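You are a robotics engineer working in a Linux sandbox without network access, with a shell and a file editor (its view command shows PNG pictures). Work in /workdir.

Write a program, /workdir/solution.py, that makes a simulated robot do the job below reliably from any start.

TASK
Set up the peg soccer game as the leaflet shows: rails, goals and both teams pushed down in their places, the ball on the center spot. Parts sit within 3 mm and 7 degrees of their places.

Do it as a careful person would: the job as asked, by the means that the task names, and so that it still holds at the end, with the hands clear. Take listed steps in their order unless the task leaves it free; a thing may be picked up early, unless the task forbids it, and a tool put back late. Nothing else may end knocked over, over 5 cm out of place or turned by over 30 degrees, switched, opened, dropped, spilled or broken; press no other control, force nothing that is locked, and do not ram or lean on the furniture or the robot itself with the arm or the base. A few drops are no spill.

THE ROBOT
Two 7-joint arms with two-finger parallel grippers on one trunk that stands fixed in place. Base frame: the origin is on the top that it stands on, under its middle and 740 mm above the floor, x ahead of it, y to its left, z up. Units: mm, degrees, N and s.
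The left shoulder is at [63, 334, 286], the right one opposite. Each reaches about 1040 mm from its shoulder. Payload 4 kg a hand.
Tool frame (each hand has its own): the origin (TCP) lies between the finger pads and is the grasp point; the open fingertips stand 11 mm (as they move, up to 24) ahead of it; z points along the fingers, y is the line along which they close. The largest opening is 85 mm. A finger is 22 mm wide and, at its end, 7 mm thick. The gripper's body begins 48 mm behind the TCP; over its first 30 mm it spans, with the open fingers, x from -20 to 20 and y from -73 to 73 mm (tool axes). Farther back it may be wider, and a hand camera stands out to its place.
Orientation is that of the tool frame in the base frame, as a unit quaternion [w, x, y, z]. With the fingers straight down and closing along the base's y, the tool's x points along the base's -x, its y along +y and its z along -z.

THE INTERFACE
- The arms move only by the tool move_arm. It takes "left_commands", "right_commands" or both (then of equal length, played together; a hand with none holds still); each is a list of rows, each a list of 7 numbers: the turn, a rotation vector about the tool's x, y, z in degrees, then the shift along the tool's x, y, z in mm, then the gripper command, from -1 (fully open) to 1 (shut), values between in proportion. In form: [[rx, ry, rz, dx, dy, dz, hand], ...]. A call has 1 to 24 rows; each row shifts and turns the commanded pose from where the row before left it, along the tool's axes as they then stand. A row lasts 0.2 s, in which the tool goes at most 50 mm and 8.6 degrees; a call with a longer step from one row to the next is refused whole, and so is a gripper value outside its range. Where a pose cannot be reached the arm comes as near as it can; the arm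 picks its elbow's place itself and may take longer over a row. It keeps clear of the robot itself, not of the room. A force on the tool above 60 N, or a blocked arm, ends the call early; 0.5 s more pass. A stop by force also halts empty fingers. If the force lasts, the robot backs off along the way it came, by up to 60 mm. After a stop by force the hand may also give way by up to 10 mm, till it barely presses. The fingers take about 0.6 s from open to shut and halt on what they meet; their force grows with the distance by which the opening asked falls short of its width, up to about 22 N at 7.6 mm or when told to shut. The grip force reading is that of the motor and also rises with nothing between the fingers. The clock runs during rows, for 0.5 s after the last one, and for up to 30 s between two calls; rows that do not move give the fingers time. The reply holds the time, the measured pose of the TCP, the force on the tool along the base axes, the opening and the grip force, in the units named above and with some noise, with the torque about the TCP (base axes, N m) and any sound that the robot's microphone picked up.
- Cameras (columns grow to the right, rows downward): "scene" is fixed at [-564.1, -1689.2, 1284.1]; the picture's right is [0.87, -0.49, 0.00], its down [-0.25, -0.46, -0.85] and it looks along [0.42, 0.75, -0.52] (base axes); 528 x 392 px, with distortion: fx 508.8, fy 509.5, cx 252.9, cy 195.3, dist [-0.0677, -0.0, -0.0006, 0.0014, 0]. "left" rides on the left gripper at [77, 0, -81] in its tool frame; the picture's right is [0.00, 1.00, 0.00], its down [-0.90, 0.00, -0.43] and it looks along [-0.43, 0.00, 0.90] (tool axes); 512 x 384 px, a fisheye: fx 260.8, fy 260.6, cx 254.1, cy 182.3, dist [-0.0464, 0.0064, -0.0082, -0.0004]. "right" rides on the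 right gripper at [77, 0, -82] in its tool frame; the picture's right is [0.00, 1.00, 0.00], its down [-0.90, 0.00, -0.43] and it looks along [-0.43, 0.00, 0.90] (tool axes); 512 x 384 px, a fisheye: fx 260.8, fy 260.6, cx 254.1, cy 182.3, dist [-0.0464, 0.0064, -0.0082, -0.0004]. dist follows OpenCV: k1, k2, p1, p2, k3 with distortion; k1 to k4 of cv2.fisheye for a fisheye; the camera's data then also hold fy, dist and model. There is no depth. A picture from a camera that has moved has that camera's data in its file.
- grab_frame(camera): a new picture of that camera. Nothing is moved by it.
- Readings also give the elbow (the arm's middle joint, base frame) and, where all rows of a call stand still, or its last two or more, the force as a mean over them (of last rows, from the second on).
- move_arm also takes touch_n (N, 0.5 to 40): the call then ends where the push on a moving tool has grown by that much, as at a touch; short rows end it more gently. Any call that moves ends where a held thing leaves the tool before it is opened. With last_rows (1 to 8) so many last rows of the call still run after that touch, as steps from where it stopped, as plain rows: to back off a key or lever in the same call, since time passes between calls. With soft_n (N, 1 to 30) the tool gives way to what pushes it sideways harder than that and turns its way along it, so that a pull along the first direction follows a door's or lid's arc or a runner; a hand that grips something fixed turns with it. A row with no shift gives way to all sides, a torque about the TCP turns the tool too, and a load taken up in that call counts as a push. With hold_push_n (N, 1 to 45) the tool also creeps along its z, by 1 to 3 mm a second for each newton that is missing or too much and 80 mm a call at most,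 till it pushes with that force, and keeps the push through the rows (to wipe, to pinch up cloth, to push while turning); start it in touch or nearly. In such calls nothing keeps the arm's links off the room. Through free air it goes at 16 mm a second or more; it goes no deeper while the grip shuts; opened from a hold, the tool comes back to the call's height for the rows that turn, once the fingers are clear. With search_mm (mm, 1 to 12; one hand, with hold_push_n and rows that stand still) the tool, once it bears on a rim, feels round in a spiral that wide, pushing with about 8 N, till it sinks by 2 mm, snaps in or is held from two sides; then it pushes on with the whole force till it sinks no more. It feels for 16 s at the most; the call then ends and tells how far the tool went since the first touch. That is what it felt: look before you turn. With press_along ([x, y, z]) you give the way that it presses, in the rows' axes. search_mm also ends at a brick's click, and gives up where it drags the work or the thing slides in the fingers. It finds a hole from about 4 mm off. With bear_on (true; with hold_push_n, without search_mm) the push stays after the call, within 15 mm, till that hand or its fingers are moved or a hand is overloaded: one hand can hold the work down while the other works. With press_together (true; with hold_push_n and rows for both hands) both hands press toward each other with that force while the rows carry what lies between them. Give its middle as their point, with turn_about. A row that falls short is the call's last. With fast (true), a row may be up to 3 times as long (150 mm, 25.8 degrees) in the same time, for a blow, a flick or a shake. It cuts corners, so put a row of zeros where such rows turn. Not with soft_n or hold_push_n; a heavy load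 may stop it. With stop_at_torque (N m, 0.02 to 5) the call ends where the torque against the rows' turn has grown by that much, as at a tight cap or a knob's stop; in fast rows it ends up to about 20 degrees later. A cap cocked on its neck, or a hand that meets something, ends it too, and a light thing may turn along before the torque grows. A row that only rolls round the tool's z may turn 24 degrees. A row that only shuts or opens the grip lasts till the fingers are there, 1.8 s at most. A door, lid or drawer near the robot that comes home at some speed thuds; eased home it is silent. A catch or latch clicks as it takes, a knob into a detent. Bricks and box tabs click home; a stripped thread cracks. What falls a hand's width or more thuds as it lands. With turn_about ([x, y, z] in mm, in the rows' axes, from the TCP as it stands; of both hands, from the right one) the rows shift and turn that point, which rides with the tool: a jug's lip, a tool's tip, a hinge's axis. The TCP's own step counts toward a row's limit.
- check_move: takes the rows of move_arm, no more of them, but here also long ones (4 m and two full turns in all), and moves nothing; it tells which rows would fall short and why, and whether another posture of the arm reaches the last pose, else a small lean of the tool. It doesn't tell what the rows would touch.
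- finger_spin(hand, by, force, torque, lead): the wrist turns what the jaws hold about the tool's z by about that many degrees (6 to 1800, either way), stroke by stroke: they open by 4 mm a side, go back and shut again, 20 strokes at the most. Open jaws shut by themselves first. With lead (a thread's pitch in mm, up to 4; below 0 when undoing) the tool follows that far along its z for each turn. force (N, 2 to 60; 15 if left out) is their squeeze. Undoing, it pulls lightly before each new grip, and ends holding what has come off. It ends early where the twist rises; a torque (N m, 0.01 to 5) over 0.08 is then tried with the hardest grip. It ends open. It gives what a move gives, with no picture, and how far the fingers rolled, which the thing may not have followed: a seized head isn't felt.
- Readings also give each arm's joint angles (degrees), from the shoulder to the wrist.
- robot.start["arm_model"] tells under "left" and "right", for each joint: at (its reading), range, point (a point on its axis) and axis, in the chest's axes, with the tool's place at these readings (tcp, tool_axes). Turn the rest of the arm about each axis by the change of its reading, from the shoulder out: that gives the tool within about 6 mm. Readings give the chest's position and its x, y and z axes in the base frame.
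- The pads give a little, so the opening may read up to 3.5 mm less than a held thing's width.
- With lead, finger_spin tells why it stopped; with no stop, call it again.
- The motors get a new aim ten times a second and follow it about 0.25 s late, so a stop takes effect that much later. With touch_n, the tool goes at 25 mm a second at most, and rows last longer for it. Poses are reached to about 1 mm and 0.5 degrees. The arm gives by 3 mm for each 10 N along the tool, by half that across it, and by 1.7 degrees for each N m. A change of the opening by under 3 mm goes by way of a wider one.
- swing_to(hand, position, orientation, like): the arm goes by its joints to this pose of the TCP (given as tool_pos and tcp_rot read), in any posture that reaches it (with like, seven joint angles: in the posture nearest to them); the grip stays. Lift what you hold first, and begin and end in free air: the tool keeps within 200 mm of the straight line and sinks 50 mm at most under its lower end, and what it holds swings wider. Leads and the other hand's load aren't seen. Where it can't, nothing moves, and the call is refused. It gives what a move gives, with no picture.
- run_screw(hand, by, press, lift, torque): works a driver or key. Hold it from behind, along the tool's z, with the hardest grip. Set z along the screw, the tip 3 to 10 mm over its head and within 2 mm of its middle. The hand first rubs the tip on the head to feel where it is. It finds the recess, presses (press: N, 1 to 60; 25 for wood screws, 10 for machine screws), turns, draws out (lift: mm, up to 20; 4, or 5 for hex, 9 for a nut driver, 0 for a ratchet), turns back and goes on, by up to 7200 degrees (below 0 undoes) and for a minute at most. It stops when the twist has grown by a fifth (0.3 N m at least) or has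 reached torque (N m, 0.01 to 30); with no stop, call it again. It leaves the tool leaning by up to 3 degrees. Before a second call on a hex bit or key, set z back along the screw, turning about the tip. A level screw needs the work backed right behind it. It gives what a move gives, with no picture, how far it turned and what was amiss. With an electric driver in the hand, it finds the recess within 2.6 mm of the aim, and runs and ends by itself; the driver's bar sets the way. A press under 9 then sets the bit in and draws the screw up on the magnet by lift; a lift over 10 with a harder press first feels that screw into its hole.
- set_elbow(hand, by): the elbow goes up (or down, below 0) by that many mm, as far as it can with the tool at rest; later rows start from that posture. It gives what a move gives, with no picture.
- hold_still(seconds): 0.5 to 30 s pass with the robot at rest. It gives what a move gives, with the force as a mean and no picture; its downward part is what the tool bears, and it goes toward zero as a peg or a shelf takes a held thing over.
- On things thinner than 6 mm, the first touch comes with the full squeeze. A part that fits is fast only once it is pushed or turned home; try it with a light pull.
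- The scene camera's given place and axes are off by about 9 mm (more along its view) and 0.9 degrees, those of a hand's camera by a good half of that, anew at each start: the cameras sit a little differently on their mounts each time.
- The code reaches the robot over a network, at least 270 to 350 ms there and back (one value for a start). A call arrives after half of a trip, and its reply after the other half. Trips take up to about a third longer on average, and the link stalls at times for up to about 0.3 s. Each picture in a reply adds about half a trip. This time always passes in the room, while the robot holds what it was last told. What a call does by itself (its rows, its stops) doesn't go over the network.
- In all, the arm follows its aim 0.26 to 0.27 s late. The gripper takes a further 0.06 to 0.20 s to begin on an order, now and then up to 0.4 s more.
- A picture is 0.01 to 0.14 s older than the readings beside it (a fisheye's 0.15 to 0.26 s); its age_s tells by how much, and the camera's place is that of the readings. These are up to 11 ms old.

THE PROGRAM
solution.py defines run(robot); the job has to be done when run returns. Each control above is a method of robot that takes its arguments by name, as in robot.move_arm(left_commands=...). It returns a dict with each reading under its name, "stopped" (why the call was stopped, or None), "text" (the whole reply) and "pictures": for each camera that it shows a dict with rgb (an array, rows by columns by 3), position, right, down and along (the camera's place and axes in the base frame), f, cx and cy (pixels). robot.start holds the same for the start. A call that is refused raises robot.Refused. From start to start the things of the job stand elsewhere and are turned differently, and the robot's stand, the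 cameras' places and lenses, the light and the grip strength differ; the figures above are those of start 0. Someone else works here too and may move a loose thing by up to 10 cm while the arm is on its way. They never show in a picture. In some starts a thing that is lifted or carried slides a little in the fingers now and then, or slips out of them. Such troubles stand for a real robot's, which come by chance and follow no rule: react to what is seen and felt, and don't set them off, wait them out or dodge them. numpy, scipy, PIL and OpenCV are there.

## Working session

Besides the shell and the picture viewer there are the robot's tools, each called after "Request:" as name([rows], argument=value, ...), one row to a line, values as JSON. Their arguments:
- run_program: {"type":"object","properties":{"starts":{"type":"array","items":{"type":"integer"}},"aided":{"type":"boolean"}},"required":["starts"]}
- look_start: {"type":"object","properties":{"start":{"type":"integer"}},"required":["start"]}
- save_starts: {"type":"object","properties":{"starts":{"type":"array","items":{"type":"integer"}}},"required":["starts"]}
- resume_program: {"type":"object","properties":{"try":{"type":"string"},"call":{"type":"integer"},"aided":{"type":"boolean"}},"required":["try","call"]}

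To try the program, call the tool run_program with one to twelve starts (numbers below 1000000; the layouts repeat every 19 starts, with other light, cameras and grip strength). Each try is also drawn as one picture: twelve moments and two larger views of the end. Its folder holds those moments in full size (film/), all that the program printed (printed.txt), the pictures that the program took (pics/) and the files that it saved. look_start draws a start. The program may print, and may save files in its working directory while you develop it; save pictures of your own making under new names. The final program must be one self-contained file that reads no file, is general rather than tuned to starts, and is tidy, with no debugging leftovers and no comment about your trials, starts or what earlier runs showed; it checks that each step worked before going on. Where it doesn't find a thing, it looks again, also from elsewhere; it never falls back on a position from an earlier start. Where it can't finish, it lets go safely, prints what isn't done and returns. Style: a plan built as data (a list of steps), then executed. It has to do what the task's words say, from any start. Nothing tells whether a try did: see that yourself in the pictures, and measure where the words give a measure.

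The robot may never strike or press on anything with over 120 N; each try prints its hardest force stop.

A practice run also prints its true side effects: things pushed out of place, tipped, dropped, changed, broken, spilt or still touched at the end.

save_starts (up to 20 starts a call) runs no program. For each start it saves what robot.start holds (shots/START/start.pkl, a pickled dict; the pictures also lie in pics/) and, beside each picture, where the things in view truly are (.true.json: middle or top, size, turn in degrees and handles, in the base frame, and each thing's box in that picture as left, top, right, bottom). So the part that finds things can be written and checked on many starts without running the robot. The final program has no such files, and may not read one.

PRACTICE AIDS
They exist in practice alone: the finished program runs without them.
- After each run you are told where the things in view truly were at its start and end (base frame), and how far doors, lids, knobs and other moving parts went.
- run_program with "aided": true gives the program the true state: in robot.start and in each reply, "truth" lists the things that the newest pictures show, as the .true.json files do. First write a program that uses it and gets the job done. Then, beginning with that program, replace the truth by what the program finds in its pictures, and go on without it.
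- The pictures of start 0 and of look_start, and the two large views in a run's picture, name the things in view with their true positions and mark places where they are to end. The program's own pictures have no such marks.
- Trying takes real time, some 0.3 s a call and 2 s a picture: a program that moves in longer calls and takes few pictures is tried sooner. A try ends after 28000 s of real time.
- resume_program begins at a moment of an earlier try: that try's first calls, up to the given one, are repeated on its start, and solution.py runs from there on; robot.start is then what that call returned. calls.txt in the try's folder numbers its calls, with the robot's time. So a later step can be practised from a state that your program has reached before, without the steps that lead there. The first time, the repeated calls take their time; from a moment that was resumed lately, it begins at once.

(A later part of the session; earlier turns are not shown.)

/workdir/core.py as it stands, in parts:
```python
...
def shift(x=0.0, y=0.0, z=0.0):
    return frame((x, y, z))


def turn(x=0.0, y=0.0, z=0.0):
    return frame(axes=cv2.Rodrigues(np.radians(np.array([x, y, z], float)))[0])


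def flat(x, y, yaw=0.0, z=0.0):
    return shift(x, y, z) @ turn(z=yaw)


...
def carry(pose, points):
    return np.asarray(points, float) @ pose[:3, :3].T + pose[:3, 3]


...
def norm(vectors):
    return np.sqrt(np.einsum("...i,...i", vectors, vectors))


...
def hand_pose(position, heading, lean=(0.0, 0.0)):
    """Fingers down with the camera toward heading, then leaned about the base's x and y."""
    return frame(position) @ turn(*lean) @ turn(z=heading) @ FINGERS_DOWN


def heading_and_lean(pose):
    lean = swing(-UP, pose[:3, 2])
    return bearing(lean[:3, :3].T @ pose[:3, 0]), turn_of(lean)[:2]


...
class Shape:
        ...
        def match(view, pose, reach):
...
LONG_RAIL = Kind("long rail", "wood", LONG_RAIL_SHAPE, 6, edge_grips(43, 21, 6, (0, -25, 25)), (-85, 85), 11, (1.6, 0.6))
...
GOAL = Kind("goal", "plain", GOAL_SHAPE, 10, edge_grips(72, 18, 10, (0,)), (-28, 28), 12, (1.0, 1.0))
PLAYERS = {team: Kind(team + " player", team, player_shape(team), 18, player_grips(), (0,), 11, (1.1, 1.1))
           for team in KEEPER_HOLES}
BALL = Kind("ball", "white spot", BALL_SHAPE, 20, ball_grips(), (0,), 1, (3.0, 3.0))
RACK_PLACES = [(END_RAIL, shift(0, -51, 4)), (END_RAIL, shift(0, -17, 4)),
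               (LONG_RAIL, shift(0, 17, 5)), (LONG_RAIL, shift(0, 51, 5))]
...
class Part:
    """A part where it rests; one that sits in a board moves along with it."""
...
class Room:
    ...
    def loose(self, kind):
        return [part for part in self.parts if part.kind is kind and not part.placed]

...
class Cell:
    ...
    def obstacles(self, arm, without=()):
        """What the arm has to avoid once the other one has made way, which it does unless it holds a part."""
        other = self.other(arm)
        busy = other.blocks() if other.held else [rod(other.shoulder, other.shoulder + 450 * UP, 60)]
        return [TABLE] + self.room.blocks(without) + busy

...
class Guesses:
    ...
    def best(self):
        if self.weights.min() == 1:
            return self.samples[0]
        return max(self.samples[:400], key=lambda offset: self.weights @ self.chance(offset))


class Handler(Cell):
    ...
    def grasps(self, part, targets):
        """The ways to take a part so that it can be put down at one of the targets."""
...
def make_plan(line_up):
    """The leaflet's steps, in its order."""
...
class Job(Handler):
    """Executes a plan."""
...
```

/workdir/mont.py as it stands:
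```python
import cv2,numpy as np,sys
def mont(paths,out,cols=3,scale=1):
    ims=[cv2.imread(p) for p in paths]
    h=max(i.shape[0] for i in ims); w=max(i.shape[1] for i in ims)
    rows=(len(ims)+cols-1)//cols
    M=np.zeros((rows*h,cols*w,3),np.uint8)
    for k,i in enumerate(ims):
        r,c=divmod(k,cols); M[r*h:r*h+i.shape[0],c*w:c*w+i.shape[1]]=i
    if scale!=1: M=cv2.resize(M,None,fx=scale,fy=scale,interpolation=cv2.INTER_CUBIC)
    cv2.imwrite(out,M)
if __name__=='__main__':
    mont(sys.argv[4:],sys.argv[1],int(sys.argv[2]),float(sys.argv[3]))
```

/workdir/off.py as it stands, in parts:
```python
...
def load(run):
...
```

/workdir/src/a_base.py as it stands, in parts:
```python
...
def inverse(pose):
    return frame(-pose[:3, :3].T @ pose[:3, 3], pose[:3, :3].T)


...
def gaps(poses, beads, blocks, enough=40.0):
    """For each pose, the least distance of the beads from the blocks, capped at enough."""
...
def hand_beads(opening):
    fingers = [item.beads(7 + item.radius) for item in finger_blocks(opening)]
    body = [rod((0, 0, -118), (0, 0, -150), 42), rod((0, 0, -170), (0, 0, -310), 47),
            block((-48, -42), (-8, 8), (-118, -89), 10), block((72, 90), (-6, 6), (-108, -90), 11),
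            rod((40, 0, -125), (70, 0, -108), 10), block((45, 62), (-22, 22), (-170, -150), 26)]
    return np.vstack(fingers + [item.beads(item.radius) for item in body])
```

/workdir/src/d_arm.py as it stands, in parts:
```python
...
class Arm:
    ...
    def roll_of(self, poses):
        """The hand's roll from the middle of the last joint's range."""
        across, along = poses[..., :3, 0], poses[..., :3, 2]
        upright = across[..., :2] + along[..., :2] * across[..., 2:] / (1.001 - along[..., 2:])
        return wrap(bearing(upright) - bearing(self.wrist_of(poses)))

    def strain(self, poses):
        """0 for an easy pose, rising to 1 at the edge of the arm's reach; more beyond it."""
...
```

```bash
cd /workdir && cat src/g_handle.py src/h_plan.py src/z_dbg.py build.sh dev.py
```

```text
# ---------------------------------------------------------------- handling parts

ABOVE_PART, ABOVE_PLACE = 48.0, 12.0


def spun_toward(kind, pose, direction):
    """The same pose of a part, with its y as near to the direction as its symmetry allows."""
    local = direction @ pose[:3, :3]
    angle = bearing(local) - 90
    return pose @ turn(z=angle if len(kind.feet) == 1 else 180 * round(angle / 180))


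def between_pads(kind, pose):
    """What becomes of a part's pose in the tool frame when the pads close on it."""
    pose = spun_toward(kind, pose, np.array([0, 1.0, 0]))
    contact = carry(pose, carry(inverse(pose), PAD_POINT) * (1, 0, 1))
    return shift(contact[0], 0, contact[2]) @ swing(pose[:3, 1], (0, 1, 0)) @ shift(*-contact) @ pose


class Guesses:
    """Where a part's place may truly be, as shifts and turns from where it was seen; tries narrow them down."""

    def __init__(self, kind):
        random = np.random.default_rng(0)
        spread = (0.7, 0.45, 0.25) if len(kind.feet) > 1 else (0.7, 0.7, 0.0)
        self.kind = kind
        self.samples = random.normal(size=(1500, 3)) * spread * random.choice((1, 1, 2.5), (1500, 1))
        self.samples[0] = 0
        self.weights = np.ones(len(self.samples))

    def chance(self, offset):
        error = self.samples - offset
        across = np.abs(error[:, 1]) + max(self.kind.feet) * np.radians(np.abs(error[:, 2]))
        return 1 / (1 + np.hypot(error[:, 0] / self.kind.play[0], across / self.kind.play[1]) ** 6)

    def rule_out(self, offset):
        self.weights *= 1 - 0.9 * self.chance(offset)

    def best(self):
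        if self.weights.min() == 1:
            return self.samples[0]
        return max(self.samples[:400], key=lambda offset: self.weights @ self.chance(offset))


class Handler(Cell):
    """Picks parts up and puts them down."""

    def ways_to_hold(self, arm, kind, grip, poses, blocks, opening):
        """(cost, tool pose) for each of the part's poses and spins at which the hand has room for this grip."""
        tools = np.array([pose @ spin for pose in poses for spin in kind.spins]) @ inverse(grip)
        costs = self.effort(arm, tools)
        tools, costs = tools[np.isfinite(costs)], costs[np.isfinite(costs)]
        beads = hand_beads(round(opening))
        floors = [TABLE] + self.room.boards()
        room = np.minimum(gaps(tools, beads, floors, 9.0) + 3, gaps(tools, beads, [b for b in blocks if not any(
            np.array_equal(b.pose, floor.pose) for floor in floors)], 12.0))
        tools, costs, room = tools[room > 3.5], costs[room > 3.5], room[room > 3.5]
        for height in (16, 32, ABOVE_PART):
            room = np.minimum(room, gaps(shift(z=height) @ tools, beads, blocks, 12.0))
        costs = costs + 40 / np.maximum(room, 0.1) ** 2
        return sorted(zip(costs[room > 3.5], tools[room > 3.5]), key=lambda way: way[0])

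    def grasps(self, part, targets):
        """The ways to take a part so that it can be put down at one of the targets."""
        kind, choices = part.kind, []
        pose = part.pose if angle_between(part.pose[:3, 2], UP) < 3 else spun_toward(
            kind, part.pose, np.cross(UP, part.pose[:3, 2]))
        for arm in self.arms:
            blocks = self.obstacles(arm, [part])
            for cost, grip in sorted(kind.grips, key=lambda item: item[0]):
                if sum(choice[0] < cost + 0.5 for choice in choices if choice[1] is arm) > 12:
                    break
                takes = self.ways_to_hold(arm, kind, grip, [pose], blocks, kind.opening)
                puts = takes and self.ways_to_hold(arm, kind, grip, targets, blocks, kind.width + 10)
                if puts:
                    cost += puts[0][0] + (arm is not self.active) * 0.6
                    choices += [(cost + more, arm, shift(z=ABOVE_PART) @ tool, [tool], grip) for more, tool in takes]
        return choices

    def refit(self, part, view):
        """Measures a resting part again from near by; tells whether it is still there."""
        if part.board is not None:
            if not self.check_board(part.board, view):
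                return False
            if part.kind is not GOAL:
                return True
        match = part.kind.shape.matcher(self.room.blocks([part]), held=True)
        fit = refine(match, [view], part.pose, (sliding, (5, 5, 5)))
        trace("refit", part.kind.name, fit.pose[:3, 3], fit.pose[:3, 3] - part.pose[:3, 3], fit.share, fit.hits)
        if fit.share < 0.45 or fit.hits < 15:
            return False
        part.pose = fit.pose
        return True

    def pick(self, part, choices):
        """Takes the part by one of the choices, looking at it on the way down; gives the arm."""
        kind = part.kind
        _, arm, _, (tool,), _ = self.first_reachable(choices, f"to take the {kind.name}")
        trace("pick", kind.name, arm.name, tool[:3, 3], heading_and_lean(tool))
        relative = inverse(part.pose) @ tool
        arm.fingers(kind.opening)
        for height in (ABOVE_PART, 0):
            if not self.refit(part, arm.picture()):
                arm.lift(ABOVE_PART - height)
                raise Moved(f"the {kind.name} is not where it was")
            tool = part.pose @ relative
            arm.go([shift(z=height) @ tool], 10, rest=1)
            if height and arm.move([tool], 5, rest=2, touch=5):
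                arm.lift(ABOVE_PART)
                raise Moved(f"the fingers met something beside the {kind.name}")
        arm.fingers(0)
        trace("closed", arm.opening, arm.force, (inverse(tool) @ arm.pose)[:3, 3])
        if abs(arm.opening - kind.width + 1) > 3:
            arm.fingers(kind.opening)
            arm.lift(ABOVE_PART)
            raise Moved(f"the fingers did not close on the {kind.name}")
        self.room.parts.remove(part)
        arm.held = Part(kind, between_pads(kind, inverse(arm.pose) @ part.pose))
        arm.go([shift(z=14) @ arm.aim], 4)
        arm.lift(ABOVE_PART)
        return arm

    def fit_held(self, arm, views, sizes, start=None):
        """Fits the held part's pose to views that are given in the tool frame."""
        held = arm.held
        start = held.pose if start is None else start
        fingers = finger_blocks(arm.opening + 1)
        matchers = {True: held.kind.shape.matcher(held=True), False: held.kind.shape.matcher(fingers)}
        freedom = about(carry(inverse(start), PAD_POINT)), sizes
        return refine(lambda view, pose, reach: matchers[view.camera == arm.name](view, pose, reach), views, start, freedom)

    def has_slid(self, arm, view):
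        """Whether the hand's own picture disagrees with how the part is thought to lie in it."""
        held = arm.held
        fit = self.fit_held(arm, [view.seen_from(view.tool)], (0.3, 0.3, 0.3, 0.2, 0.5, 0.2))
        moved = norm(carry(fit.pose, held.kind.shape.points) - carry(held.pose, held.kind.shape.points)).max()
        trace("own view", fit.share, fit.hits, moved, (inverse(held.pose) @ fit.pose)[:3, 3])
        return fit.share < 0.5 or moved > 1.5

    def show(self, arm):
        """Holds the part before the other hand's camera and measures how it lies in the fingers."""
        held, other = arm.held, self.other(arm)
        centre = self.room.pitch.pose[:3, 3] + (-25, 0, 165)
        spots = np.array([hand_pose(centre, heading) for heading in (-15, 15, 165, 195)])
        self.first_reachable([(cost, arm, pose, ()) for cost, pose in zip(self.effort(arm, spots), spots)
                              if np.isfinite(cost)], "to show the part")
        views = [arm.picture().seen_from(arm.pose)]
        point = carry(arm.pose, held.middle)
        distance = 150 + 0.3 * held.kind.shape.size[0]
        views.append(self.look(point, distance, np.sign(other.base[1]) * 90, 35, [other]).seen_from(arm.pose))
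        heading = heading_and_lean(arm.aim)[0]
        arm.go([hand_pose(centre, 2 * 180 * round(heading / 180) - heading)], rest=3)
        views.append(other.picture().seen_from(arm.pose))
        pivot, loose = about(carry(inverse(held.pose), PAD_POINT)), (6, 0.3, 6, 0.3, 10, 0.3)
        fit = self.fit_held(arm, views, loose)
        if fit.share < 0.7:
            starts = [pivot(held.pose, (x, 0, z, 0, tilt, 0)) for x, z, tilt in product((-7, 0, 7), (-7, 0), (-16, -6, 6, 16))]
            fit = max([fit] + [self.fit_held(arm, views, loose, start) for start in starts], key=lambda f: f.share)
        step = inverse(held.pose) @ fit.pose
        trace("shown", fit.share, fit.hits, step[:3, 3], turn_of(step))
        self.active = other
        self.park(other)
        if fit.share < 0.45:
            raise Trouble(f"it is not clear how the {held.kind.name} lies in the fingers")
        held.pose = fit.pose

    def bring(self, arm, targets, height):
        """Carries the held part to this height over one of the targets; gives that target, suitably spun."""
        held = arm.held
        ways = self.ways_to_hold(arm, held.kind, held.pose, targets, self.obstacles(arm), held.kind.width + 10)
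        choices = [(cost, arm, shift(z=height) @ tool, [tool]) for cost, tool in ways]
        return self.first_reachable(choices, f"to put the {held.kind.name} down")[3][0] @ held.pose

    def height_over(self, arm, target):
        """How high the held part's higher foot is over its place."""
        feet = [(x, 0, 0) for x in arm.held.kind.feet]
        return carry(inverse(target) @ arm.pose @ arm.held.pose, feet)[:, 2].max()

    def feel_in(self, arm, target, guesses, tries):
        """Lowers the part with light touches, at the likeliest spots in turn, until it goes home."""
        kind = arm.held.kind
        for _ in range(tries):
            tool = target @ flat(*guesses.best()) @ inverse(arm.held.pose)
            arm.go([shift(z=kind.depth + 3) @ tool], 5, rest=2)
            lag = np.clip((arm.pose[:3, 3] - arm.aim[:3, 3]) * (1, 1, 0), -1, 1)
            tool = shift(*-0.5 * lag) @ tool
            arm.move([shift(z=kind.depth + 2) @ tool, shift(z=-2.5) @ tool], 1.3, touch=4)
            height = self.height_over(arm, target)
            reached = inverse(target) @ arm.pose @ arm.held.pose
            trace("touch", height, reached[:2, 3], bearing(reached[:3, 0]), arm.force @ target[:3, :3], arm.torque @ target[:3, :3])
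            for _ in range(3):
                if height > kind.depth - 1.5:
                    break
                tool = shift(*np.clip(arm.force * (1, 1, 0) / 10, -0.7, 0.7)) @ tool
                arm.move([shift(z=min(height, 0) - 3) @ tool], 1.0, touch=5)
                before, height = height, self.height_over(arm, target)
                trace("  push", height, arm.force @ target[:3, :3], arm.torque @ target[:3, :3])
                if height < 1.5:
                    return True
                if before - height < 0.5:
                    break
            arm.go([shift(z=max(kind.depth + 3 - height, 0) + 1) @ arm.aim], 5)
            if height > kind.depth + 2:
                return False
            guesses.rule_out(np.array([*reached[:2, 3], bearing(reached[:3, 0])]))
        return False

    def let_go(self, arm):
        """Opens the fingers a little and rises; gives the part as it was left."""
        part = Part(arm.held.kind, arm.pose @ arm.held.pose)
        if arm.force[2] > 3:
            arm.go([shift(z=(arm.force[2] - 2) / 4) @ arm.aim], 1.5)
        arm.held = None
        arm.fingers(part.kind.width + 10)
        arm.go([shift(z=20) @ arm.aim], 6)
        arm.lift(ABOVE_PART - 10)
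        return part

    def lower(self, arm, target):
        """Sets the held part down on what is under it."""
        tool = target @ inverse(arm.held.pose)
        arm.go([shift(z=4) @ tool], 5, rest=2)
        arm.move([shift(z=-4) @ tool], 0.6, touch=1.5)
        trace("lowered", self.height_over(arm, target), arm.force)

    def set_aside(self, arm):
        """Stands the held part on a free spot of the table."""
        target = self.bring(arm, self.room.free_spots()[:16], ABOVE_PLACE)
        if self.has_slid(arm, arm.picture()):
            self.show(arm)
            target = self.bring(arm, self.room.free_spots()[:16], ABOVE_PLACE)
        self.lower(arm, target)
        part = self.let_go(arm)
        part.pose = frame(part.pose[:3, 3] * (1, 1, 0), target[:3, :3])
        self.room.parts.append(part)

    def seat(self, arm, place):
        """Puts the held part into its place, which is given in the pitch's frame."""
        kind, pitch = arm.held.kind, self.room.pitch
        shown = kind in (LONG_RAIL, END_RAIL)
        if shown:
            self.show(arm)
        guesses = Guesses(kind)
        for _ in range(6):
            spun = inverse(pitch.pose) @ self.bring(arm, [pitch.pose @ place], kind.depth + ABOVE_PLACE)
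            view = arm.picture()
            if not self.check_board(pitch, view, [item.at(arm.pose) for item in arm.held.blocks()]):
                continue
            if self.has_slid(arm, view) and not shown:
                self.show(arm)
                shown = True
                continue
            if kind is BALL:
                return self.lower(arm, pitch.pose @ spun)
            if self.feel_in(arm, pitch.pose @ spun, guesses, 6):
                return
            arm.lift(ABOVE_PLACE)
            self.show(arm)
            shown, guesses = True, Guesses(kind)
        raise Trouble(f"the {kind.name} does not go into its place")


# ---------------------------------------------------------------- the plan

@dataclass(eq=False)
class Step:
    """Put a part of this kind in this place (a pose in the pitch's frame)."""
    name: str
    kind: Kind
    place: np.ndarray
    part: Part = None


def make_plan(line_up):
    """The leaflet's steps, in its order."""
    plan = [Step(f"{name} long rail", LONG_RAIL, flat(x, 0, 90, 7)) for name, x in (("far", 85), ("near", -85))]
    ends = (("red", 1), ("blue", -1))
    plan += [Step(f"end rail at the {team} end", END_RAIL, flat(0, 134 * side, 0, 18)) for team, side in ends]
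    plan += [Step(f"goal at the {team} end", GOAL, flat(0, 115 * side, 0, 6)) for team, side in ends]
    plan += [Step(f"{team} player at {hole}", PLAYERS[team], flat(*hole, 0, 7))
             for team, _ in ends for hole in line_up[team]]
    return plan + [Step("ball on the center spot", BALL, flat(0, 0, 0, 17))]


class Job(Handler):
    """Executes a plan."""

    def clear_place(self, step):
        """Stands aside any loose part that lies where this step's part has to go."""
        room = self.room
        taken = Part(step.kind, room.pitch.pose @ step.place).beads()
        for part in [part for part in room.parts if not part.placed and part.board is None]:
            if gaps([shift(z=height) for height in (0, 15, 30)], taken, part.blocks()).min() < 6:
                self.take(part, lambda: self.grasps(part, room.free_spots()[:16]))
                self.set_aside(self.active)

    def take(self, part, choices):
        try:
            return self.pick(part, choices())
        except Moved:
            if part.board is None:
                self.find_again(part.middle)
            raise

    def fetch(self, step):
        """Picks up a part for the step in a grip that suits its place; gives the arm."""
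        room = self.room
        if not room.loose(step.kind):
            self.find_all_again()
        target = room.pitch.pose @ step.place
        parts = sorted(room.loose(step.kind), key=lambda part: norm(part.middle - target[:3, 3]))
        for part in parts:
            choices = self.grasps(part, [target])
            if choices and min(choice[0] for choice in choices) < 9:
                return self.take(part, lambda: choices)
        for part in parts:
            choices = self.grasps(part, room.free_spots()[:16])
            if choices:
                self.set_aside(self.take(part, lambda: choices))
                raise Trouble(f"the {step.kind.name} had to be taken anew")
        raise Trouble(f"no {step.kind.name} can be taken")

    def in_place(self, step, views):
        """Whether the views show the step's part in its place."""
        part = step.part
        match = part.kind.shape.matcher(self.room.blocks([part]))
        fit = refine(match, views, part.pose, (sliding, (2, 2, 1)), (4, 2.5))
        off = norm(fit.pose[:3, 3] - part.pose[:3, 3])
        trace("in place", step.name, fit.share, fit.hits, off)
        return fit.share > 0.2 and off < 3

    def do(self, step):
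        room = self.room
        self.clear_place(step)
        arm = self.fetch(step)
        try:
            self.seat(arm, step.place)
        except Dropped:
            self.find_again(arm.pose[:3, 3], 200)
            raise
        except Trouble:
            if arm.held:
                self.set_aside(arm)
            raise
        self.let_go(arm)
        step.part = Part(step.kind, room.pitch.pose @ step.place, room.pitch, placed=True)
        room.parts.append(step.part)
        view = arm.picture()
        room.fit_board(room.pitch, [view])
        self.in_place(step, [view])

    def execute(self, plan):
        for step in plan:
            trace("=== step", step.name)
            persist(self.do, step, tries=5)
        for arm in self.arms:
            self.park(arm)


def run(robot):
    job, plan = Job(robot), []
    try:
        plan = make_plan(job.survey())
        job.execute(plan)
        print("The game is set up.")
    except Trouble as trouble:
        print(f"Stopped: {trouble}. Not done: {', '.join(s.name for s in plan if s.part is None) or 'everything'}.")


import time as _time
TRACE = {"file": None, "robot": None, "t0": _time.process_time()}
def trace(*items):
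    np.set_printoptions(precision=2, suppress=True, linewidth=200)
    def fmt(x):
        if isinstance(x, (float, np.floating)): return f"{x:.2f}"
        if isinstance(x, tuple): return "(" + " ".join(fmt(y) for y in x) + ")"
        return str(x)
    r = TRACE["robot"]
    head = f"[{r.calls} t{r.t:.0f} c{_time.process_time() - TRACE['t0']:.0f}]" if r else ""
    print(head, *map(fmt, items), file=TRACE["file"], flush=True)
#!/bin/bash
cd /workdir; cat src/[a-z]_*.py > core.py
python3 -m pyflakes core.py 2>/dev/null
{ cat core.py; cat <<'X'

_run = run
def run(robot):
    import sys; sys.path.insert(0, '/workdir')
    import dev, types
    class G:
        def __getattr__(s, k): return _run if k == 'run' else globals()[k]
        def __setattr__(s, k, v): globals()[k] = v
    dev.main(robot, G())
X
} > solution.py
import pickle,time,sys,os,traceback,zlib
import numpy as np
class Wrap:
    """Logs every call for offline study."""
    def __init__(s,robot):
        s._r=robot; s.start=robot.start; s.Refused=robot.Refused; s.log=[('start',{},robot.start)]; s.truth=robot.start.get('truth'); s.t=0; s.calls=0
    def __getattr__(s,name):
        f=getattr(s._r,name)
        def g(**kw):
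            r=f(**kw); s.log.append((name,kw,r)); s.calls=len(s.log)-1; s.t=r.get('t',s.t)
            if r.get('truth'): s.truth=r['truth']
            if r.get('stopped') and "row's line" not in r['stopped']: s.core.trace('STOP',r['stopped'][:150])
            if 'sound' in r['text'] or 'microphone' in r['text']: s.core.trace('SOUND',[l for l in r['text'].split('\n') if 'sound' in l or 'microphone' in l])
            return r
        return g
    def dump(s,**extra):
        for _,_,r in s.log:
            for c in ('scene','left','right'):
                if c in r and isinstance(r[c],dict) and 'rgb' in r[c]: del r[c]
        pickle.dump((s.log,extra),open('log.pkl','wb'))
def main(robot,core):
    w=Wrap(robot); w.core=core; core.TRACE['robot']=w; core.TRACE['file']=open('trace.txt','w')
    jobs=[]; J=core.Job
    class Job(J):
        def __init__(s,r): J.__init__(s,r); jobs.append(s)
    core.Job=Job
    try: core.run(w)
    except Exception: traceback.print_exc(file=core.TRACE['file']); print('CRASH',traceback.format_exc()[-400:])
    finally:
        core.TRACE['file'].flush(); j=jobs[0]
        w.dump(mounts={a.name:a.mount for a in j.arms},pitch=j.room.pitch.pose)
```

```bash
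cd /workdir && cat off.py showlog.py && head -60 summ.txt && ls runs/011_start0 runs/011_start0/film
```

```text
"""offline helpers: load the views of a logged run"""
import pickle,glob,re,cv2,numpy as np,importlib,core
from core import *
np.set_printoptions(precision=2,suppress=True,linewidth=200)
def load(run):
    log,extra=pickle.load(open(run+'/log.pkl','rb'))
    start=log[0][2]; gains={h:white_balance(start['pictures'][h]['rgb']) for h in ('left','right')}
    last={}; views=[]; truths=[]
    for i,(n,kw,r) in enumerate(log):
        for h in gains:
            if h+'_tool_pos' in r: last[h]=r
        if n=='grab_frame':
            h=kw['camera']; q=last[h]; w,x,y,z=q[h+'_tcp_rot']
            pose=frame(q[h+'_tool_pos'],Rotation.from_quat([x,y,z,w]).as_matrix())
            v=View(r['pictures'][h],gains[h],pose,extra['mounts'][h],q[h+'_gripper_width']); v.hand=h; v.index=i; v.truth=r.get('truth'); v.raw=r['pictures'][h]['rgb']
            views.append(v)
    return views,extra,log
def truth_of(start):
    out={}
    import json
    for f in glob.glob(f'shots/{start%19}/pics/*.true.json'):
        for t in json.load(open(f))['things']: out[(t['name'],tuple(t['centre']))]=t
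    return list(out.values())
def ortho(view,pose,xs,ys,z,step=0.5):
    X,Y=np.meshgrid(np.arange(*xs,step),np.arange(*ys,step)[::-1])
    P=carry(pose,np.stack([X,Y,np.full(X.shape,z)],-1)); uv=view.project(P).astype(np.float32)
    return cv2.remap(view.rgb,uv[...,0],uv[...,1],cv2.INTER_CUBIC).clip(0,255).astype(np.uint8)
def save(p,im): cv2.imwrite(p,np.ascontiguousarray(im[...,::-1]))
import pickle,sys,numpy as np
sys.path.insert(0,'/workdir')
log,extra=pickle.load(open(sys.argv[1]+'/log.pkl','rb'))
a,b=int(sys.argv[2]),int(sys.argv[3])
for i,(n,kw,r) in enumerate(log):
    if not a<=i<b: continue
    h='left' if 'left_commands' in kw else 'right' if 'right_commands' in kw else kw.get('hand',kw.get('camera'))
    if n=='check_move': print(i,n,h,r['text'][:260].replace('\n',' '))
    elif n=='grab_frame': print(i,n,h)
    elif h: print(i,n,h,len(kw.get(h+'_commands',[])),r.get('t'),r[h+'_tool_pos'],r[h+'_joint angles'],r[h+'_elbow'],r[h+'_force'],r[h+'_gripper_width'],(r['stopped'] or '')[:60])
== start 0 L [543.3, -8.9, 327.2] [0.0, 0.0, 1.0, 0.0] R [462.4, -485.3, 258.1] [0.0, 0.0, 1.0, 0.0] chest [-0.1, 0.0, 285.9] scene [ -564.1 -1689.2  1284.1]
    blue peg player [41.0, -157.0, 27.0] [18.0, 18.0, 54.0] 93.0 0 [0.0, 54.0] 
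    blue peg player [168.0, 62.0, 27.0] [18.0, 18.0, 54.0] 178.0 0 [0.0, 54.0] 
    blue peg player [220.0, -48.0, 27.0] [18.0, 18.0, 54.0] -56.0 0 [0.0, 54.0] 
    blue peg player [658.0, -281.0, 27.0] [18.0, 18.0, 54.0] 82.0 0 [0.0, 54.0] 
    end rail [325.0, 200.0, 20.0] [200.0, 6.0, 32.0] -1.0 0 [4.0, 36.0] 
    end rail [325.0, 234.0, 20.0] [200.0, 6.0, 32.0] -1.0 0 [4.0, 36.0] 
    long rail [326.0, 268.0, 27.0] [300.0, 6.0, 43.0] -1.0 0 [5.0, 48.0] 
    long rail [327.0, 302.0, 27.0] [300.0, 6.0, 43.0] -1.0 0 [5.0, 48.0] 
    peg soccer leaflet [629.0, -5.0, 133.0] [420.0, 193.0, 265.0] -90.0 0 [0.0, 265.0] 
    red peg player [223.0, -309.0, 27.0] [18.0, 18.0, 54.0] -10.0 0 [0.0, 54.0] 
    red peg player [334.0, -341.0, 27.0] [18.0, 18.0, 54.0] -130.0 0 [0.0, 54.0] 
    red peg player [586.0, -279.0, 27.0] [18.0, 18.0, 54.0] 138.0 0 [0.0, 54.0] 
    soccer pitch [365.0, -5.0, 9.0] [300.0, 200.0, 18.0] -90.0 0 [0.0, 18.0] 
    white goal [290.0, -259.0, 40.0] [10.0, 68.0, 72.0] -90.0 0 [4.0, 76.0] 
    white goal [290.0, -211.0, 40.0] [10.0, 68.0, 72.0] -90.0 0 [4.0, 76.0] 
    white wooden ball [432.0, -306.0, 10.0] [20.0, 20.0, 20.0] 159.0 0 [0.0, 20.0] 
== start 1 L [543.3, 11.9, 326.4] [0.0, 0.0, 1.0, 0.0] R [472.0, -575.1, 288.0] [0.0, 0.0, 1.0, 0.0] chest [0.0, 0.0, 285.9] scene [-324.1  708.6  884.7]
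    blue peg player [153.0, -170.0, 27.0] [18.0, 18.0, 54.0] -131.0 0 [0.0, 54.0] 
    blue peg player [159.0, -49.0, 27.0] [18.0, 18.0, 54.0] -5.0 0 [0.0, 54.0] 
    blue peg player [288.0, -355.0, 27.0] [18.0, 18.0, 54.0] -114.0 0 [0.0, 54.0] 
    blue peg player [443.0, -321.0, 9.0] [18.0, 18.0, 54.0] 1.0 90 [-2.0, 19.0] 
    end rail [354.0, 221.0, 20.0] [200.0, 6.0, 32.0] 6.0 0 [4.0, 36.0] 
    end rail [357.0, 187.0, 20.0] [200.0, 6.0, 32.0] 6.0 0 [4.0, 36.0] 
    long rail [347.0, 289.0, 27.0] [300.0, 6.0, 43.0] 6.0 0 [5.0, 48.0] 
    long rail [350.0, 255.0, 27.0] [300.0, 6.0, 43.0] 6.0 0 [5.0, 48.0] 
    peg soccer leaflet [629.0, -5.0, 133.0] [420.0, 193.0, 265.0] -90.0 0 [0.0, 265.0] 
    red peg player [231.0, -335.0, 27.0] [18.0, 18.0, 54.0] 134.0 0 [0.0, 54.0] 
    red peg player [333.0, -384.0, 27.0] [18.0, 18.0, 54.0] -58.0 0 [0.0, 54.0] 
    red peg player [381.0, -339.0, 27.0] [18.0, 18.0, 54.0] -152.0 0 [0.0, 54.0] 
    red peg player [574.0, -299.0, 27.0] [18.0, 18.0, 54.0] -32.0 0 [0.0, 54.0] 
    white goal [290.0, -259.0, 40.0] [10.0, 68.0, 72.0] -90.0 0 [4.0, 76.0] 
    white goal [290.0, -211.0, 40.0] [10.0, 68.0, 72.0] -90.0 0 [4.0, 76.0] 
    white wooden ball [221.0, -133.0, 10.0] [20.0, 20.0, 20.0] 140.0 0 [0.0, 20.0] 
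== start 2 L [376.0, -12.5, 253.5] [0.0, 0.0, 1.0, 0.0] R [502.4, -385.5, 246.6] [0.001, -0.001, 1.0, 0.0] chest [0.2, -0.2, 285.8] scene [-263.6 -834.8 1481.1]
    blue peg player [146.0, -270.0, 27.0] [18.0, 18.0, 54.0] -146.0 0 [0.0, 54.0] 
    blue peg player [175.0, -231.0, 27.0] [18.0, 18.0, 54.0] -62.0 0 [0.0, 54.0] 
    blue peg player [294.0, -330.0, 27.0] [18.0, 18.0, 54.0] 28.0 0 [0.0, 54.0] 
    blue peg player [506.0, -348.0, 27.0] [18.0, 18.0, 54.0] -102.0 0 [0.0, 54.0] 
    end rail [286.0, 207.0, 20.0] [200.0, 6.0, 32.0] -5.0 0 [4.0, 36.0] 
    end rail [289.0, 241.0, 20.0] [200.0, 6.0, 32.0] -5.0 0 [4.0, 36.0] 
    long rail [291.0, 275.0, 27.0] [300.0, 6.0, 43.0] -5.0 0 [5.0, 48.0] 
    long rail [294.0, 309.0, 27.0] [300.0, 6.0, 43.0] -5.0 0 [5.0, 48.0] 
    red peg player [196.0, 32.0, 27.0] [18.0, 18.0, 54.0] 175.0 0 [0.0, 54.0] 
    red peg player [360.0, -368.0, 27.0] [18.0, 18.0, 54.0] 94.0 0 [0.0, 54.0] 
    red peg player [433.0, -311.0, 27.0] [18.0, 18.0, 54.0] -116.0 0 [0.0, 54.0] 
    red peg player [456.0, -166.0, 20.0] [18.0, 18.0, 54.0] -100.0 52 [-5.0, 44.0] 
    soccer pitch [365.0, -5.0, 9.0] [300.0, 200.0, 18.0] -90.0 0 [0.0, 18.0] 
    white goal [290.0, -259.0, 40.0] [10.0, 68.0, 72.0] -90.0 0 [4.0, 76.0] 
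    white goal [290.0, -211.0, 40.0] [10.0, 68.0, 72.0] -90.0 0 [4.0, 76.0] 
    white wooden ball [413.0, -239.0, 26.0] [20.0, 20.0, 20.0] 63.0 0 [16.0, 36.0] 
== start 3 L [538.4, 73.1, 298.1] [0.0, 0.0, 1.0, 0.0] R [418.8, -421.7, 296.4] [0.0, -0.001, 1.0, 0.0] chest [-0.1, 0.0, 285.7] scene [-292.   727.6  896.2]
    blue peg player [158.0, -300.0, 27.0] [18.0, 18.0, 54.0] -144.0 0 [0.0, 54.0] 
    blue peg player [159.0, -180.0, 27.0] [18.0, 18.0, 54.0] 79.0 0 [0.0, 54.0] 
    blue peg player [175.0, -257.0, 27.0] [18.0, 18.0, 54.0] -94.0 0 [0.0, 54.0] 
    blue peg player [351.0, -305.0, 27.0] [18.0, 18.0, 54.0] -57.0 0 [0.0, 54.0] 
    end rail [375.0, 237.0, 20.0] [200.0, 6.0, 32.0] 7.0 0 [4.0, 36.0] 
    end rail [379.0, 203.0, 20.0] [200.0, 6.0, 32.0] 7.0 0 [4.0, 36.0] 
    long rail [366.0, 304.0, 27.0] [300.0, 6.0, 43.0] 7.0 0 [5.0, 48.0] 
    long rail [370.0, 271.0, 27.0] [300.0, 6.0, 43.0] 7.0 0 [5.0, 48.0] 
runs/011_start0:
calls.txt
film
film.png
log.pkl
pics
printed.txt
solution.py
trace.txt

runs/011_start0/film:
00_0s.png
01_20s.png
02_31s.png
03_53s.png
04_70s.png
05_92s.png
06_105s.png
07_127s.png
08_177s.png
09_208s.png
10_258s.png
11_299s.png
```

View /workdir/start0/pics/000_scene.png

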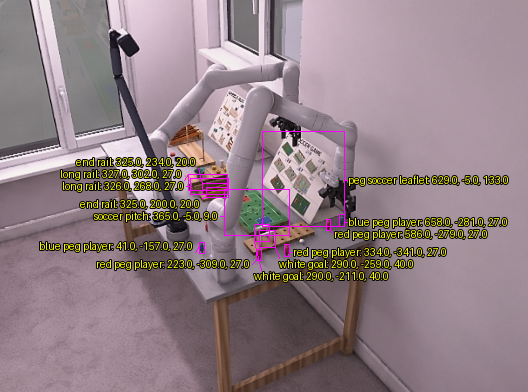

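```bash
cd /workdir && cat > fake.py <<'E'
"""offline planning harness: a Job on a fake robot, room filled from the truth"""
import pickle,json,glob,re,numpy as np,core
from core import *
np.set_printoptions(precision=2,suppress=True,linewidth=200)
class Fake:
    class Refused(Exception): pass
    def __init__(s,start): s.start=start
def things(start):
    txt=open('summ.txt').read().split('== start ')[start%19+1].split('\n')[1:]
    out=[]
    for l in txt:
        m=re.match(r'\s+([a-z ]+) (\[.*?\]) (\[.*?\]) (\S+) (\S+) ',l)
        if m: out.append((m[1],np.array(eval(m[2])),float(m[4]),float(m[5])))
    return out
def job_for(start):
    st=pickle.load(open(f'shots/{start}/start.pkl','rb'))
    j=Job(Fake(st)); r=j.room; T=things(start)
    p=[t for t in T if t[0]=='soccer pitch']
    pc={11:(365,-55),12:(365,-55),16:(365,-55),18:(315,-5),9:(315,-355)}.get(start,(365,-5))
    r.pitch.pose=flat(*pc); r.leaflet=flat(pc[0]+164.5,pc[1]); r.stand.pose=flat(pc[0],pc[1]-230)
    rails=[t for t in T if 'rail' in t[0]]
    if len(rails)==4: r.rack.pose=flat(*np.mean([t[1][:2] for t in rails],0),rails[0][2])
    else: r.rack.pose=flat(pc[0],pc[1]+255)
    r.parts+=[Part(k,r.rack.pose@pl,r.rack) for k,pl in RACK_PLACES]
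    for n,c,yaw,tilt in T:
        if 'goal' in n: r.parts.append(Part(GOAL,flat(*c[:2],0,4),r.stand))
        if 'player' in n: r.parts.append(Part(PLAYERS[n.split()[0]],flat(*c[:2],yaw,c[2])@turn(y=tilt)@shift(z=-27)))
        if 'ball' in n: r.parts.append(Part(BALL,shift(*(c-(0,0,10)))))
    for a in j.arms:
        h=np.sign(a.base[1])*58; a.pose=a.aim=hand_pose(carry(flat(*a.base,h),(370,0,335)),h)
    return j
LINE={'red':[(0,85),(-48,20),(48,60),(0,-40)],'blue':[(0,-85),(-48,-60),(48,-20),(0,40)]}
E
cat > t_plan.py <<'E'
import sys,time
from fake import *
for s in map(int,sys.argv[1:]):
    j=job_for(s); r=j.room; print('== start',s,[len(r.loose(k)) for k in (GOAL,*PLAYERS.values(),BALL)])
    for step in make_plan(LINE):
        t0=time.time(); target=r.pitch.pose@step.place
        parts=sorted(r.loose(step.kind),key=lambda p:norm(p.middle-target[:3,3]))
        res=[]; chosen=None
        for p in parts:
            ch=j.grasps(p,[target]); res.append(min([c[0] for c in ch],default=99))
            if res[-1]<9: chosen=p; best=min(ch,key=lambda c:c[0]); break
        if chosen is None: print('  FAIL',step.name,np.round(res,1),[p.middle for p in parts]); chosen=parts[0] if parts else None
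        else: print('  ',step.name,np.round(res,1),best[1].name,chosen.middle,np.round(heading_and_lean(best[2])[0]),heading_and_lean(best[2])[1],f'{time.time()-t0:.1f}s'); j.active=best[1]
        if chosen: r.parts.remove(chosen)
        r.parts.append(Part(step.kind,target,r.pitch,True))
E
python3 t_plan.py 0
```

```text
== start 0 [2, 3, 4, 1]
   far long rail [2.9] right [326.05 268.    26.5 ] -1.0 [-0.  0.] 3.7s
  FAIL near long rail [99] [array([326.64, 301.99,  26.5 ])]
   end rail at the red end [2.] right [324.86 200.01  20.  ] -1.0 [-0.  0.] 4.4s
   end rail at the blue end [1.3] right [325.45 234.    20.  ] -1.0 [-0.  0.] 3.5s
   goal at the red end [1.6] left [ 290. -211.   40.] 0.0 [-0.  0.] 1.5s
   goal at the blue end [1.2] left [ 290. -259.   40.] 0.0 [-0.  0.] 1.4s
   red player at (0, 85) [2.1] left [ 223.   -309.     27.15] -70.0 [-9.4  -3.42] 8.2s
   red player at (-48, 20) [2.3] right [ 334.   -341.     27.15] 2.0 [-0.35  9.99] 5.4s
   red player at (48, 60) [1.1] right [ 586.   -279.     27.15] -54.0 [-0.  0.] 7.5s
  FAIL red player at (0, -40) [] []
   blue player at (0, -85) [1.8] right [220.   -48.    27.15] 64.0 [-8.99  4.38] 4.8s
   blue player at (-48, -60) [0.9] right [168.    62.    27.15] 70.0 [-0. -0.] 3.0s
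   blue player at (48, -20) [1.4] right [ 658.   -281.     27.15] -122.0 [0. 0.] 5.0s
   blue player at (0, 40) [1.5] left [  41.   -157.     27.15] -87.0 [-0.  0.] 6.6s
   ball on the center spot [2.4] right [ 432. -306.   10.] 72.0 [-0. -0.] 2.5s
```

```bash
cd /workdir && cat > t3.py <<'E'
from fake import *
j=job_for(0); r=j.room
plan=make_plan(LINE); step=plan[1]; target=r.pitch.pose@step.place
rails=r.loose(LONG_RAIL); r.parts.remove(rails[0]); p=rails[1]
for arm in j.arms:
    blocks=j.obstacles(arm,[p]); print(arm.name,arm.base)
    for c,grip in LONG_RAIL.grips[:4]:
        for name,pose in (('take',p.pose),('put',target)):
            tools=np.array([pose@s for s in LONG_RAIL.spins])@inverse(grip)
            g=[gaps(tools,hand_beads(22),[b]) for b in blocks]
            print(c,name,arm.strain(tools),arm.roll_of(tools),np.min(g,0),np.argmin(g,0),len(blocks))
E
python3 t3.py
```

```text
left [ 60. 330.]
0.0 take [0.72 1.34] [   5. -175.] [-9.62 -9.62] [49 49] 52
0.0 put [0.53 0.  ] [146.71 -33.29] [11.38 11.38] [6 6] 52
1.2 take [1.6  1.37] [   6.6  -175.98] [-10.28 -10.28] [49 49] 52
1.2 put [0.66 0.  ] [151.21 -39.21] [11.2 11.2] [6 6] 52
1.2 take [0.  1.6] [   4.02 -173.4 ] [-10.28 -10.28] [49 49] 52
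1.2 put [0.37 0.  ] [140.79 -28.79] [11.2 11.2] [6 6] 52
2.5 take [2.58 1.39] [   9.92 -176.66] [-11.11 -10.28] [49 49] 52
2.5 put [0.77 0.38] [154.85 -47.53] [11.82 11.82] [6 6] 52
right [  60. -330.]
0.0 take [0.74 0.74] [-68.12 111.88] [-9.62 -9.62] [49 49] 52
0.0 put [0.   0.51] [  34.09 -145.91] [11.38 11.38] [6 6] 52
1.2 take [0.51 1.01] [-73.37 116.76] [-10.28 -10.28] [49 49] 52
1.2 put [0.   0.65] [  40.28 -150.6 ] [11.2 11.2] [6 6] 52
1.2 take [1.01 0.51] [-63.24 106.63] [-10.28 -10.28] [49 49] 52
1.2 put [0.   0.33] [  29.4  -139.72] [11.2 11.2] [6 6] 52
2.5 take [0.32 1.34] [-79.15 121.44] [-11.11 -10.28] [49 49] 52
2.5 put [0.47 0.75] [  48.98 -154.37] [11.82 11.82] [6 6] 52
```

```bash
cd /workdir && ls runs/011_start0/pics | head -50 && python3 mont.py v/m.png 2 1.0 runs/011_start0/film/10_258s.png runs/011_start0/film/11_299s.png
```

```text
000_left.json
000_left.png
000_right.json
000_right.png
000_scene.json
000_scene.png
008_left.json
008_left.png
012_left.json
012_left.png
016_left.json
016_left.png
020_left.json
020_left.png
023_left.json
023_left.png
034_right.json
034_right.png
037_right.json
037_right.png
041_right.json
041_right.png
045_right.json
045_right.png
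049_right.json
049_right.png
055_right.json
055_right.png
059_right.json
059_right.png
062_right.json
062_right.png
072_left.json
072_left.png
076_left.json
076_left.png
084_right.json
084_right.png
088_right.json
088_right.png
091_right.json
091_right.png
095_right.json
095_right.png
099_right.json
099_right.png
104_right.json
104_right.png
107_right.json
107_right.png
```

```bash
cd /workdir && python3 mont.py v/m.png 3 1.0 runs/011_start0/pics/055_right.png runs/011_start0/pics/059_right.png runs/011_start0/pics/062_right.png runs/011_start0/pics/072_left.png runs/011_start0/pics/076_left.png runs/011_start0/pics/088_right.png; python3 showlog.py runs/011_start0 0 140 | cut -c1-230 | tail -90
```

```text
31 move_arm right 19 63.0 [339.4, -37.8, 153.4] [33.6, 18.7, -10.4, 118.6, -3.6, 32.2, 27.9] [175.7, -260.2, 684.3] [-0.3, 0.0, -0.1] 84.9 
32 grab_frame right
33 check_move right every row is in reach
34 move_arm right 17 68.6 [377.9, -9.8, 155.2] [44.0, 33.5, 11.8, 92.4, -20.8, 64.9, -44.9] [233.8, -173.0, 635.1] [0.4, 0.9, 0.6] 84.9 
35 grab_frame right
36 check_move right every row is in reach
37 move_arm right 14 73.8 [350.3, 29.5, 155.6] [76.7, 36.2, 35.5, 91.8, -15.5, 63.1, -120.0] [125.3, -84.3, 625.1] [-0.1, -0.1, -0.3] 84.9 
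38 grab_frame right
39 check_move right every row is in reach
40 move_arm right 19 81.8 [466.5, -38.8, 159.3] [41.9, 32.0, 0.3, 92.6, 12.4, 53.1, 8.2] [230.3, -185.2, 643.2] [-0.8, 0.3, 0.5] 84.9 
41 move_arm right 18 86.2 [541.0, -103.1, 164.9] [15.5, 33.6, -24.5, 93.7, 33.2, 49.9, 108.9] [281.3, -275.7, 638.0] [0.4, -0.1, -0.1] 84.9 
42 grab_frame right
43 check_move right every row is in reach
44 move_arm right 17 91.4 [309.9, 234.8, 198.7] [56.9, 44.8, -31.8, 68.2, 38.3, 69.3, 102.2] [226.9, -84.8, 588.7] [-0.4, -0.8, -0.1] 84.9 
45 grab_frame right
46 check_move right every row is in reach
47 move_arm right 15 96.2 [145.5, 53.3, 206.2] [45.7, 23.6, -43.3, 104.1, 18.9, 59.5, 98.6] [181.8, -215.9, 672.4] [0.3, 1.0, 0.6] 84.9 
48 grab_frame right
49 check_move right every row is in reach
50 move_arm right 14 101.0 [432.4, -268.8, 271.0] [-5.1, 12.7, -17.3, 99.7, 3.8, 68.1, 100.2] [148.3, -345.0, 696.2] [0.0, 0.2, 0.1] 84.9 
51 move_arm right 14 104.6 [258.7, -643.9, 332.9] [-44.7, 8.6, 15.9, 92.5, -2.6, 79.4, 92.8] [103.0, -378.2, 700.7] [0.5, 0.1, -0.5] 84.9 
52 check_move left every row is in reach
53 move_arm left 22 110.7 [527.5, 197.3, 290.7] [46.9, 30.8, 52.8, 78.5, -24.1, 82.2, -71.5] [217.8, 176.0, 643.3] [-0.1, 0.0, -0.2] 85.3 
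54 move_arm left 22 115.9 [170.7, -239.5, 204.8] [94.9, 43.6, 33.4, 65.8, -23.0, 76.8, -79.0] [39.9, 32.9, 589.1] [-0.6, 0.2, 0.0] 85.3 
55 grab_frame left
56 check_move left every row is in reach
57 move_arm left 13 120.3 [360.1, -247.0, 197.6] [76.0, 47.9, 41.4, 63.8, -44.1, 72.4, -110.2] [141.5, 22.6, 566.5] [-0.5, 0.2, -0.2] 85.3 
58 grab_frame left
59 check_move left every row is in reach
60 move_arm left 18 126.7 [486.9, 281.2, 289.4] [39.5, 25.6, 58.5, 88.6, -28.5, 83.0, -88.1] [210.6, 215.5, 660.6] [-0.3, 0.4, -0.4] 85.3 
61 move_arm left 18 131.1 [256.1, 644.7, 335.5] [-0.3, 17.0, 76.7, 93.6, -16.5, 82.8, -69.3] [189.5, 339.8, 687.3] [-0.1, 0.4, -0.2] 85.3 
62 check_move right every row is in reach
63 move_arm right 20 136.3 [552.8, -310.9, 203.5] [-2.3, 30.3, -6.8, 85.8, 3.8, 64.1, 84.6] [268.4, -343.9, 650.9] [0.7, 0.8, -0.1] 84.9 
64 grab_frame right
65 check_move right every row is in reach
66 move_arm right 14 170.8 [493.5, -14.6, 146.9] [27.8, 39.9, -14.4, 80.8, 10.7, 60.6, 75.6] [302.0, -208.8, 610.6] [0.7, -0.9, -0.5] 84.9 
67 grab_frame right
68 check_move right every row is in reach
69 move_arm right 13 175.3 [241.3, -131.2, 147.4] [25.4, 11.3, -25.1, 130.5, 7.4, 39.5, 79.0] [133.9, -299.3, 702.7] [0.7, -0.5, 0.5] 84.9 
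70 grab_frame right
71 check_move right every row is in reach
72 move_arm right 14 180.0 [494.9, -203.9, 147.1] [9.1, 30.2, -10.2, 98.6, 6.5, 51.9, 83.3] [269.0, -299.8, 647.8] [0.1, -0.5, -0.1] 84.9 
73 grab_frame right
74 check_move right every row is in reach
75 move_arm right 20 186.0 [224.3, 183.6, 148.2] [58.7, 41.7, -24.2, 79.7, 18.1, 62.4, 79.0] [209.9, -96.9, 602.8] [0.1, -0.5, 0.1] 84.9 
76 grab_frame right
77 check_move right every row is in reach
78 move_arm right 18 193.0 [571.8, -52.9, 333.5] [17.0, 35.3, -16.9, 54.5, 3.4, 85.1, 81.4] [292.5, -264.0, 630.3] [-0.5, -0.2, 0.0] 84.9 
79 move_arm right 17 197.2 [629.7, -330.0, 140.3] [-14.2, 42.9, -10.7, 77.8, -9.2, 57.9, 86.2] [338.0, -404.0, 596.8] [0.9, 0.1, -0.7] 84.9 
80 grab_frame right
81 check_move right every row is in reach
82 move_arm right 14 201.9 [265.5, -338.5, 147.3] [11.2, 12.6, 10.6, 130.2, 1.7, 51.9, 13.4] [152.8, -316.2, 696.2] [0.2, -0.4, -0.1] 84.9 
83 grab_frame right
84 check_move right every row is in reach
85 move_arm right 18 207.5 [88.8, -106.0, 145.3] [66.7, 17.1, -26.1, 126.5, 13.1, 53.6, 3.1] [112.8, -222.7, 691.7] [0.3, 0.4, -0.6] 84.9 
86 grab_frame right
87 check_move right every row is in reach
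88 move_arm right 20 213.4 [510.8, 193.9, 143.8] [41.8, 50.4, -13.6, 62.0, 9.7, 53.7, 6.2] [307.5, -122.5, 555.8] [-0.3, -0.6, -0.2] 84.9 
89 grab_frame right
90 check_move right every row is in reach
91 move_arm right 14 247.9 [326.0, 269.6, 97.9] [66.9, 58.4, 2.5, 50.0, -2.1, 71.9, -66.2] [204.7, 0.7, 505.9] [-0.7, 0.2, 0.8] 84.9 
92 move_arm right 2 249.5 [326.1, 269.7, 98.1] [66.9, 58.3, 2.5, 50.0, -2.1, 71.9, -66.2] [204.7, 0.7, 505.9] [-0.5, 0.2, 0.6] 21.7 
93 grab_frame right
94 move_arm right 2 251.4 [325.5, 269.0, 99.3] [66.9, 58.1, 2.5, 50.3, -2.1, 71.8, -66.2] [204.2, -2.0, 508.7] [0.8, 0.1, -1.1] 21.7 
95 move_arm right 12 254.6 [325.3, 267.0, 49.7] [67.0, 60.6, 2.5, 54.3, -2.3, 64.9, -66.5] [206.6, 5.6, 496.0] [0.9, -0.2, -0.6] 21.7 
96 grab_frame right
97 move_arm right 2 256.5 [326.4, 267.6, 49.8] [66.9, 60.8, 2.5, 54.0, -2.3, 65.0, -66.5] [211.5, 6.6, 490.5] [0.0, 0.6, 0.2] 21.7 
98 move_arm right 2 258.2 [326.4, 267.7, 49.8] [66.9, 60.8, 2.5, 54.0, -2.3, 65.0, -66.4] [211.5, 6.6, 490.5] [-0.4, 0.6, -0.1] 6.3 
99 move_arm right 4 259.8 [327.4, 267.7, 65.3] [66.8, 59.8, 2.6, 53.1, -2.3, 66.9, -66.4] [208.7, 1.9, 493.4] [-0.7, 0.0, -0.1] 6.3 
100 move_arm right 6 261.9 [327.5, 268.1, 114.4] [66.8, 57.3, 2.6, 49.2, -2.2, 73.6, -66.5] [204.7, -8.4, 513.6] [0.3, -0.4, -0.3] 6.3 
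101 check_move right every row is in reach
102 move_arm right 14 266.1 [338.9, -4.2, 165.2] [52.8, 25.3, 5.2, 102.4, -3.1, 52.6, -61.2] [172.3, -190.5, 667.6] [-0.3, 0.6, -0.3] 6.3 
103 grab_frame right
104 check_move left every row is in reach
105 move_arm left 23 272.7 [336.2, 127.3, 312.4] [48.8, -2.1, 43.2, 118.3, -37.6, 64.9, -78.8] [59.9, 340.8, 704.4] [-0.4, 0.2, 0.5] 85.3 
106 grab_frame left
107 move_arm right 7 275.4 [340.2, -5.6, 165.1] [47.3, 25.5, -2.3, 102.0, 1.2, 52.8, -35.2] [186.8, -199.5, 666.1] [-0.3, -0.3, 0.6] 6.3 
108 grab_frame left
109 check_move left every row is in reach
110 move_arm left 20 281.3 [257.8, 643.8, 333.5] [0.3, 16.9, 76.9, 94.0, -16.6, 82.2, -69.4] [186.3, 340.3, 688.4] [-1.3, -0.1, -0.6] 85.3 
111 check_move right every row is in reach
112 move_arm right 16 286.0 [449.3, -5.5, 73.1] [28.4, 43.1, -18.6, 92.4, 17.7, 46.7, 35.5] [312.7, -199.7, 593.7] [-0.4, -0.4, -1.0] 6.3 
113 grab_frame right
114 move_arm right 4 288.3 [450.2, -5.6, 64.7] [28.5, 44.0, -18.3, 92.6, 18.0, 45.6, 35.4] [322.7, -194.9, 592.0] [0.4, -0.8, -0.1] 6.3 
115 move_arm right 13 292.0 [450.0, -5.2, 51.7] [28.9, 45.2, -17.8, 93.0, 18.6, 44.1, 34.9] [322.6, -192.1, 583.0] [-0.3, 0.8, 0.8] 6.3 stopped in row 13 (right hand): the force on the tool change
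116 move_arm right 4 293.8 [449.9, -5.2, 51.7] [28.9, 45.2, -17.8, 93.0, 18.6, 44.0, 34.9] [322.6, -192.1, 583.0] [0.3, 0.9, 0.3] 6.3 stopped in row 4 (right hand): the force on the tool changed
117 move_arm right 2 295.2 [450.3, -5.2, 51.5] [28.9, 45.3, -17.9, 92.9, 18.7, 44.1, 35.1] [323.6, -189.9, 586.6] [0.7, 0.6, -0.3] 15.8 
118 move_arm right 4 296.8 [451.1, -5.4, 70.4] [28.3, 43.5, -18.6, 92.2, 18.0, 46.5, 35.7] [316.9, -196.0, 593.5] [-0.8, 0.1, -0.3] 15.8 
119 move_arm right 5 298.7 [451.5, -4.6, 108.4] [27.6, 40.3, -19.9, 90.1, 16.6, 51.9, 36.9] [303.2, -209.1, 607.5] [1.1, 0.9, -0.3] 15.8 
120 grab_frame right
```

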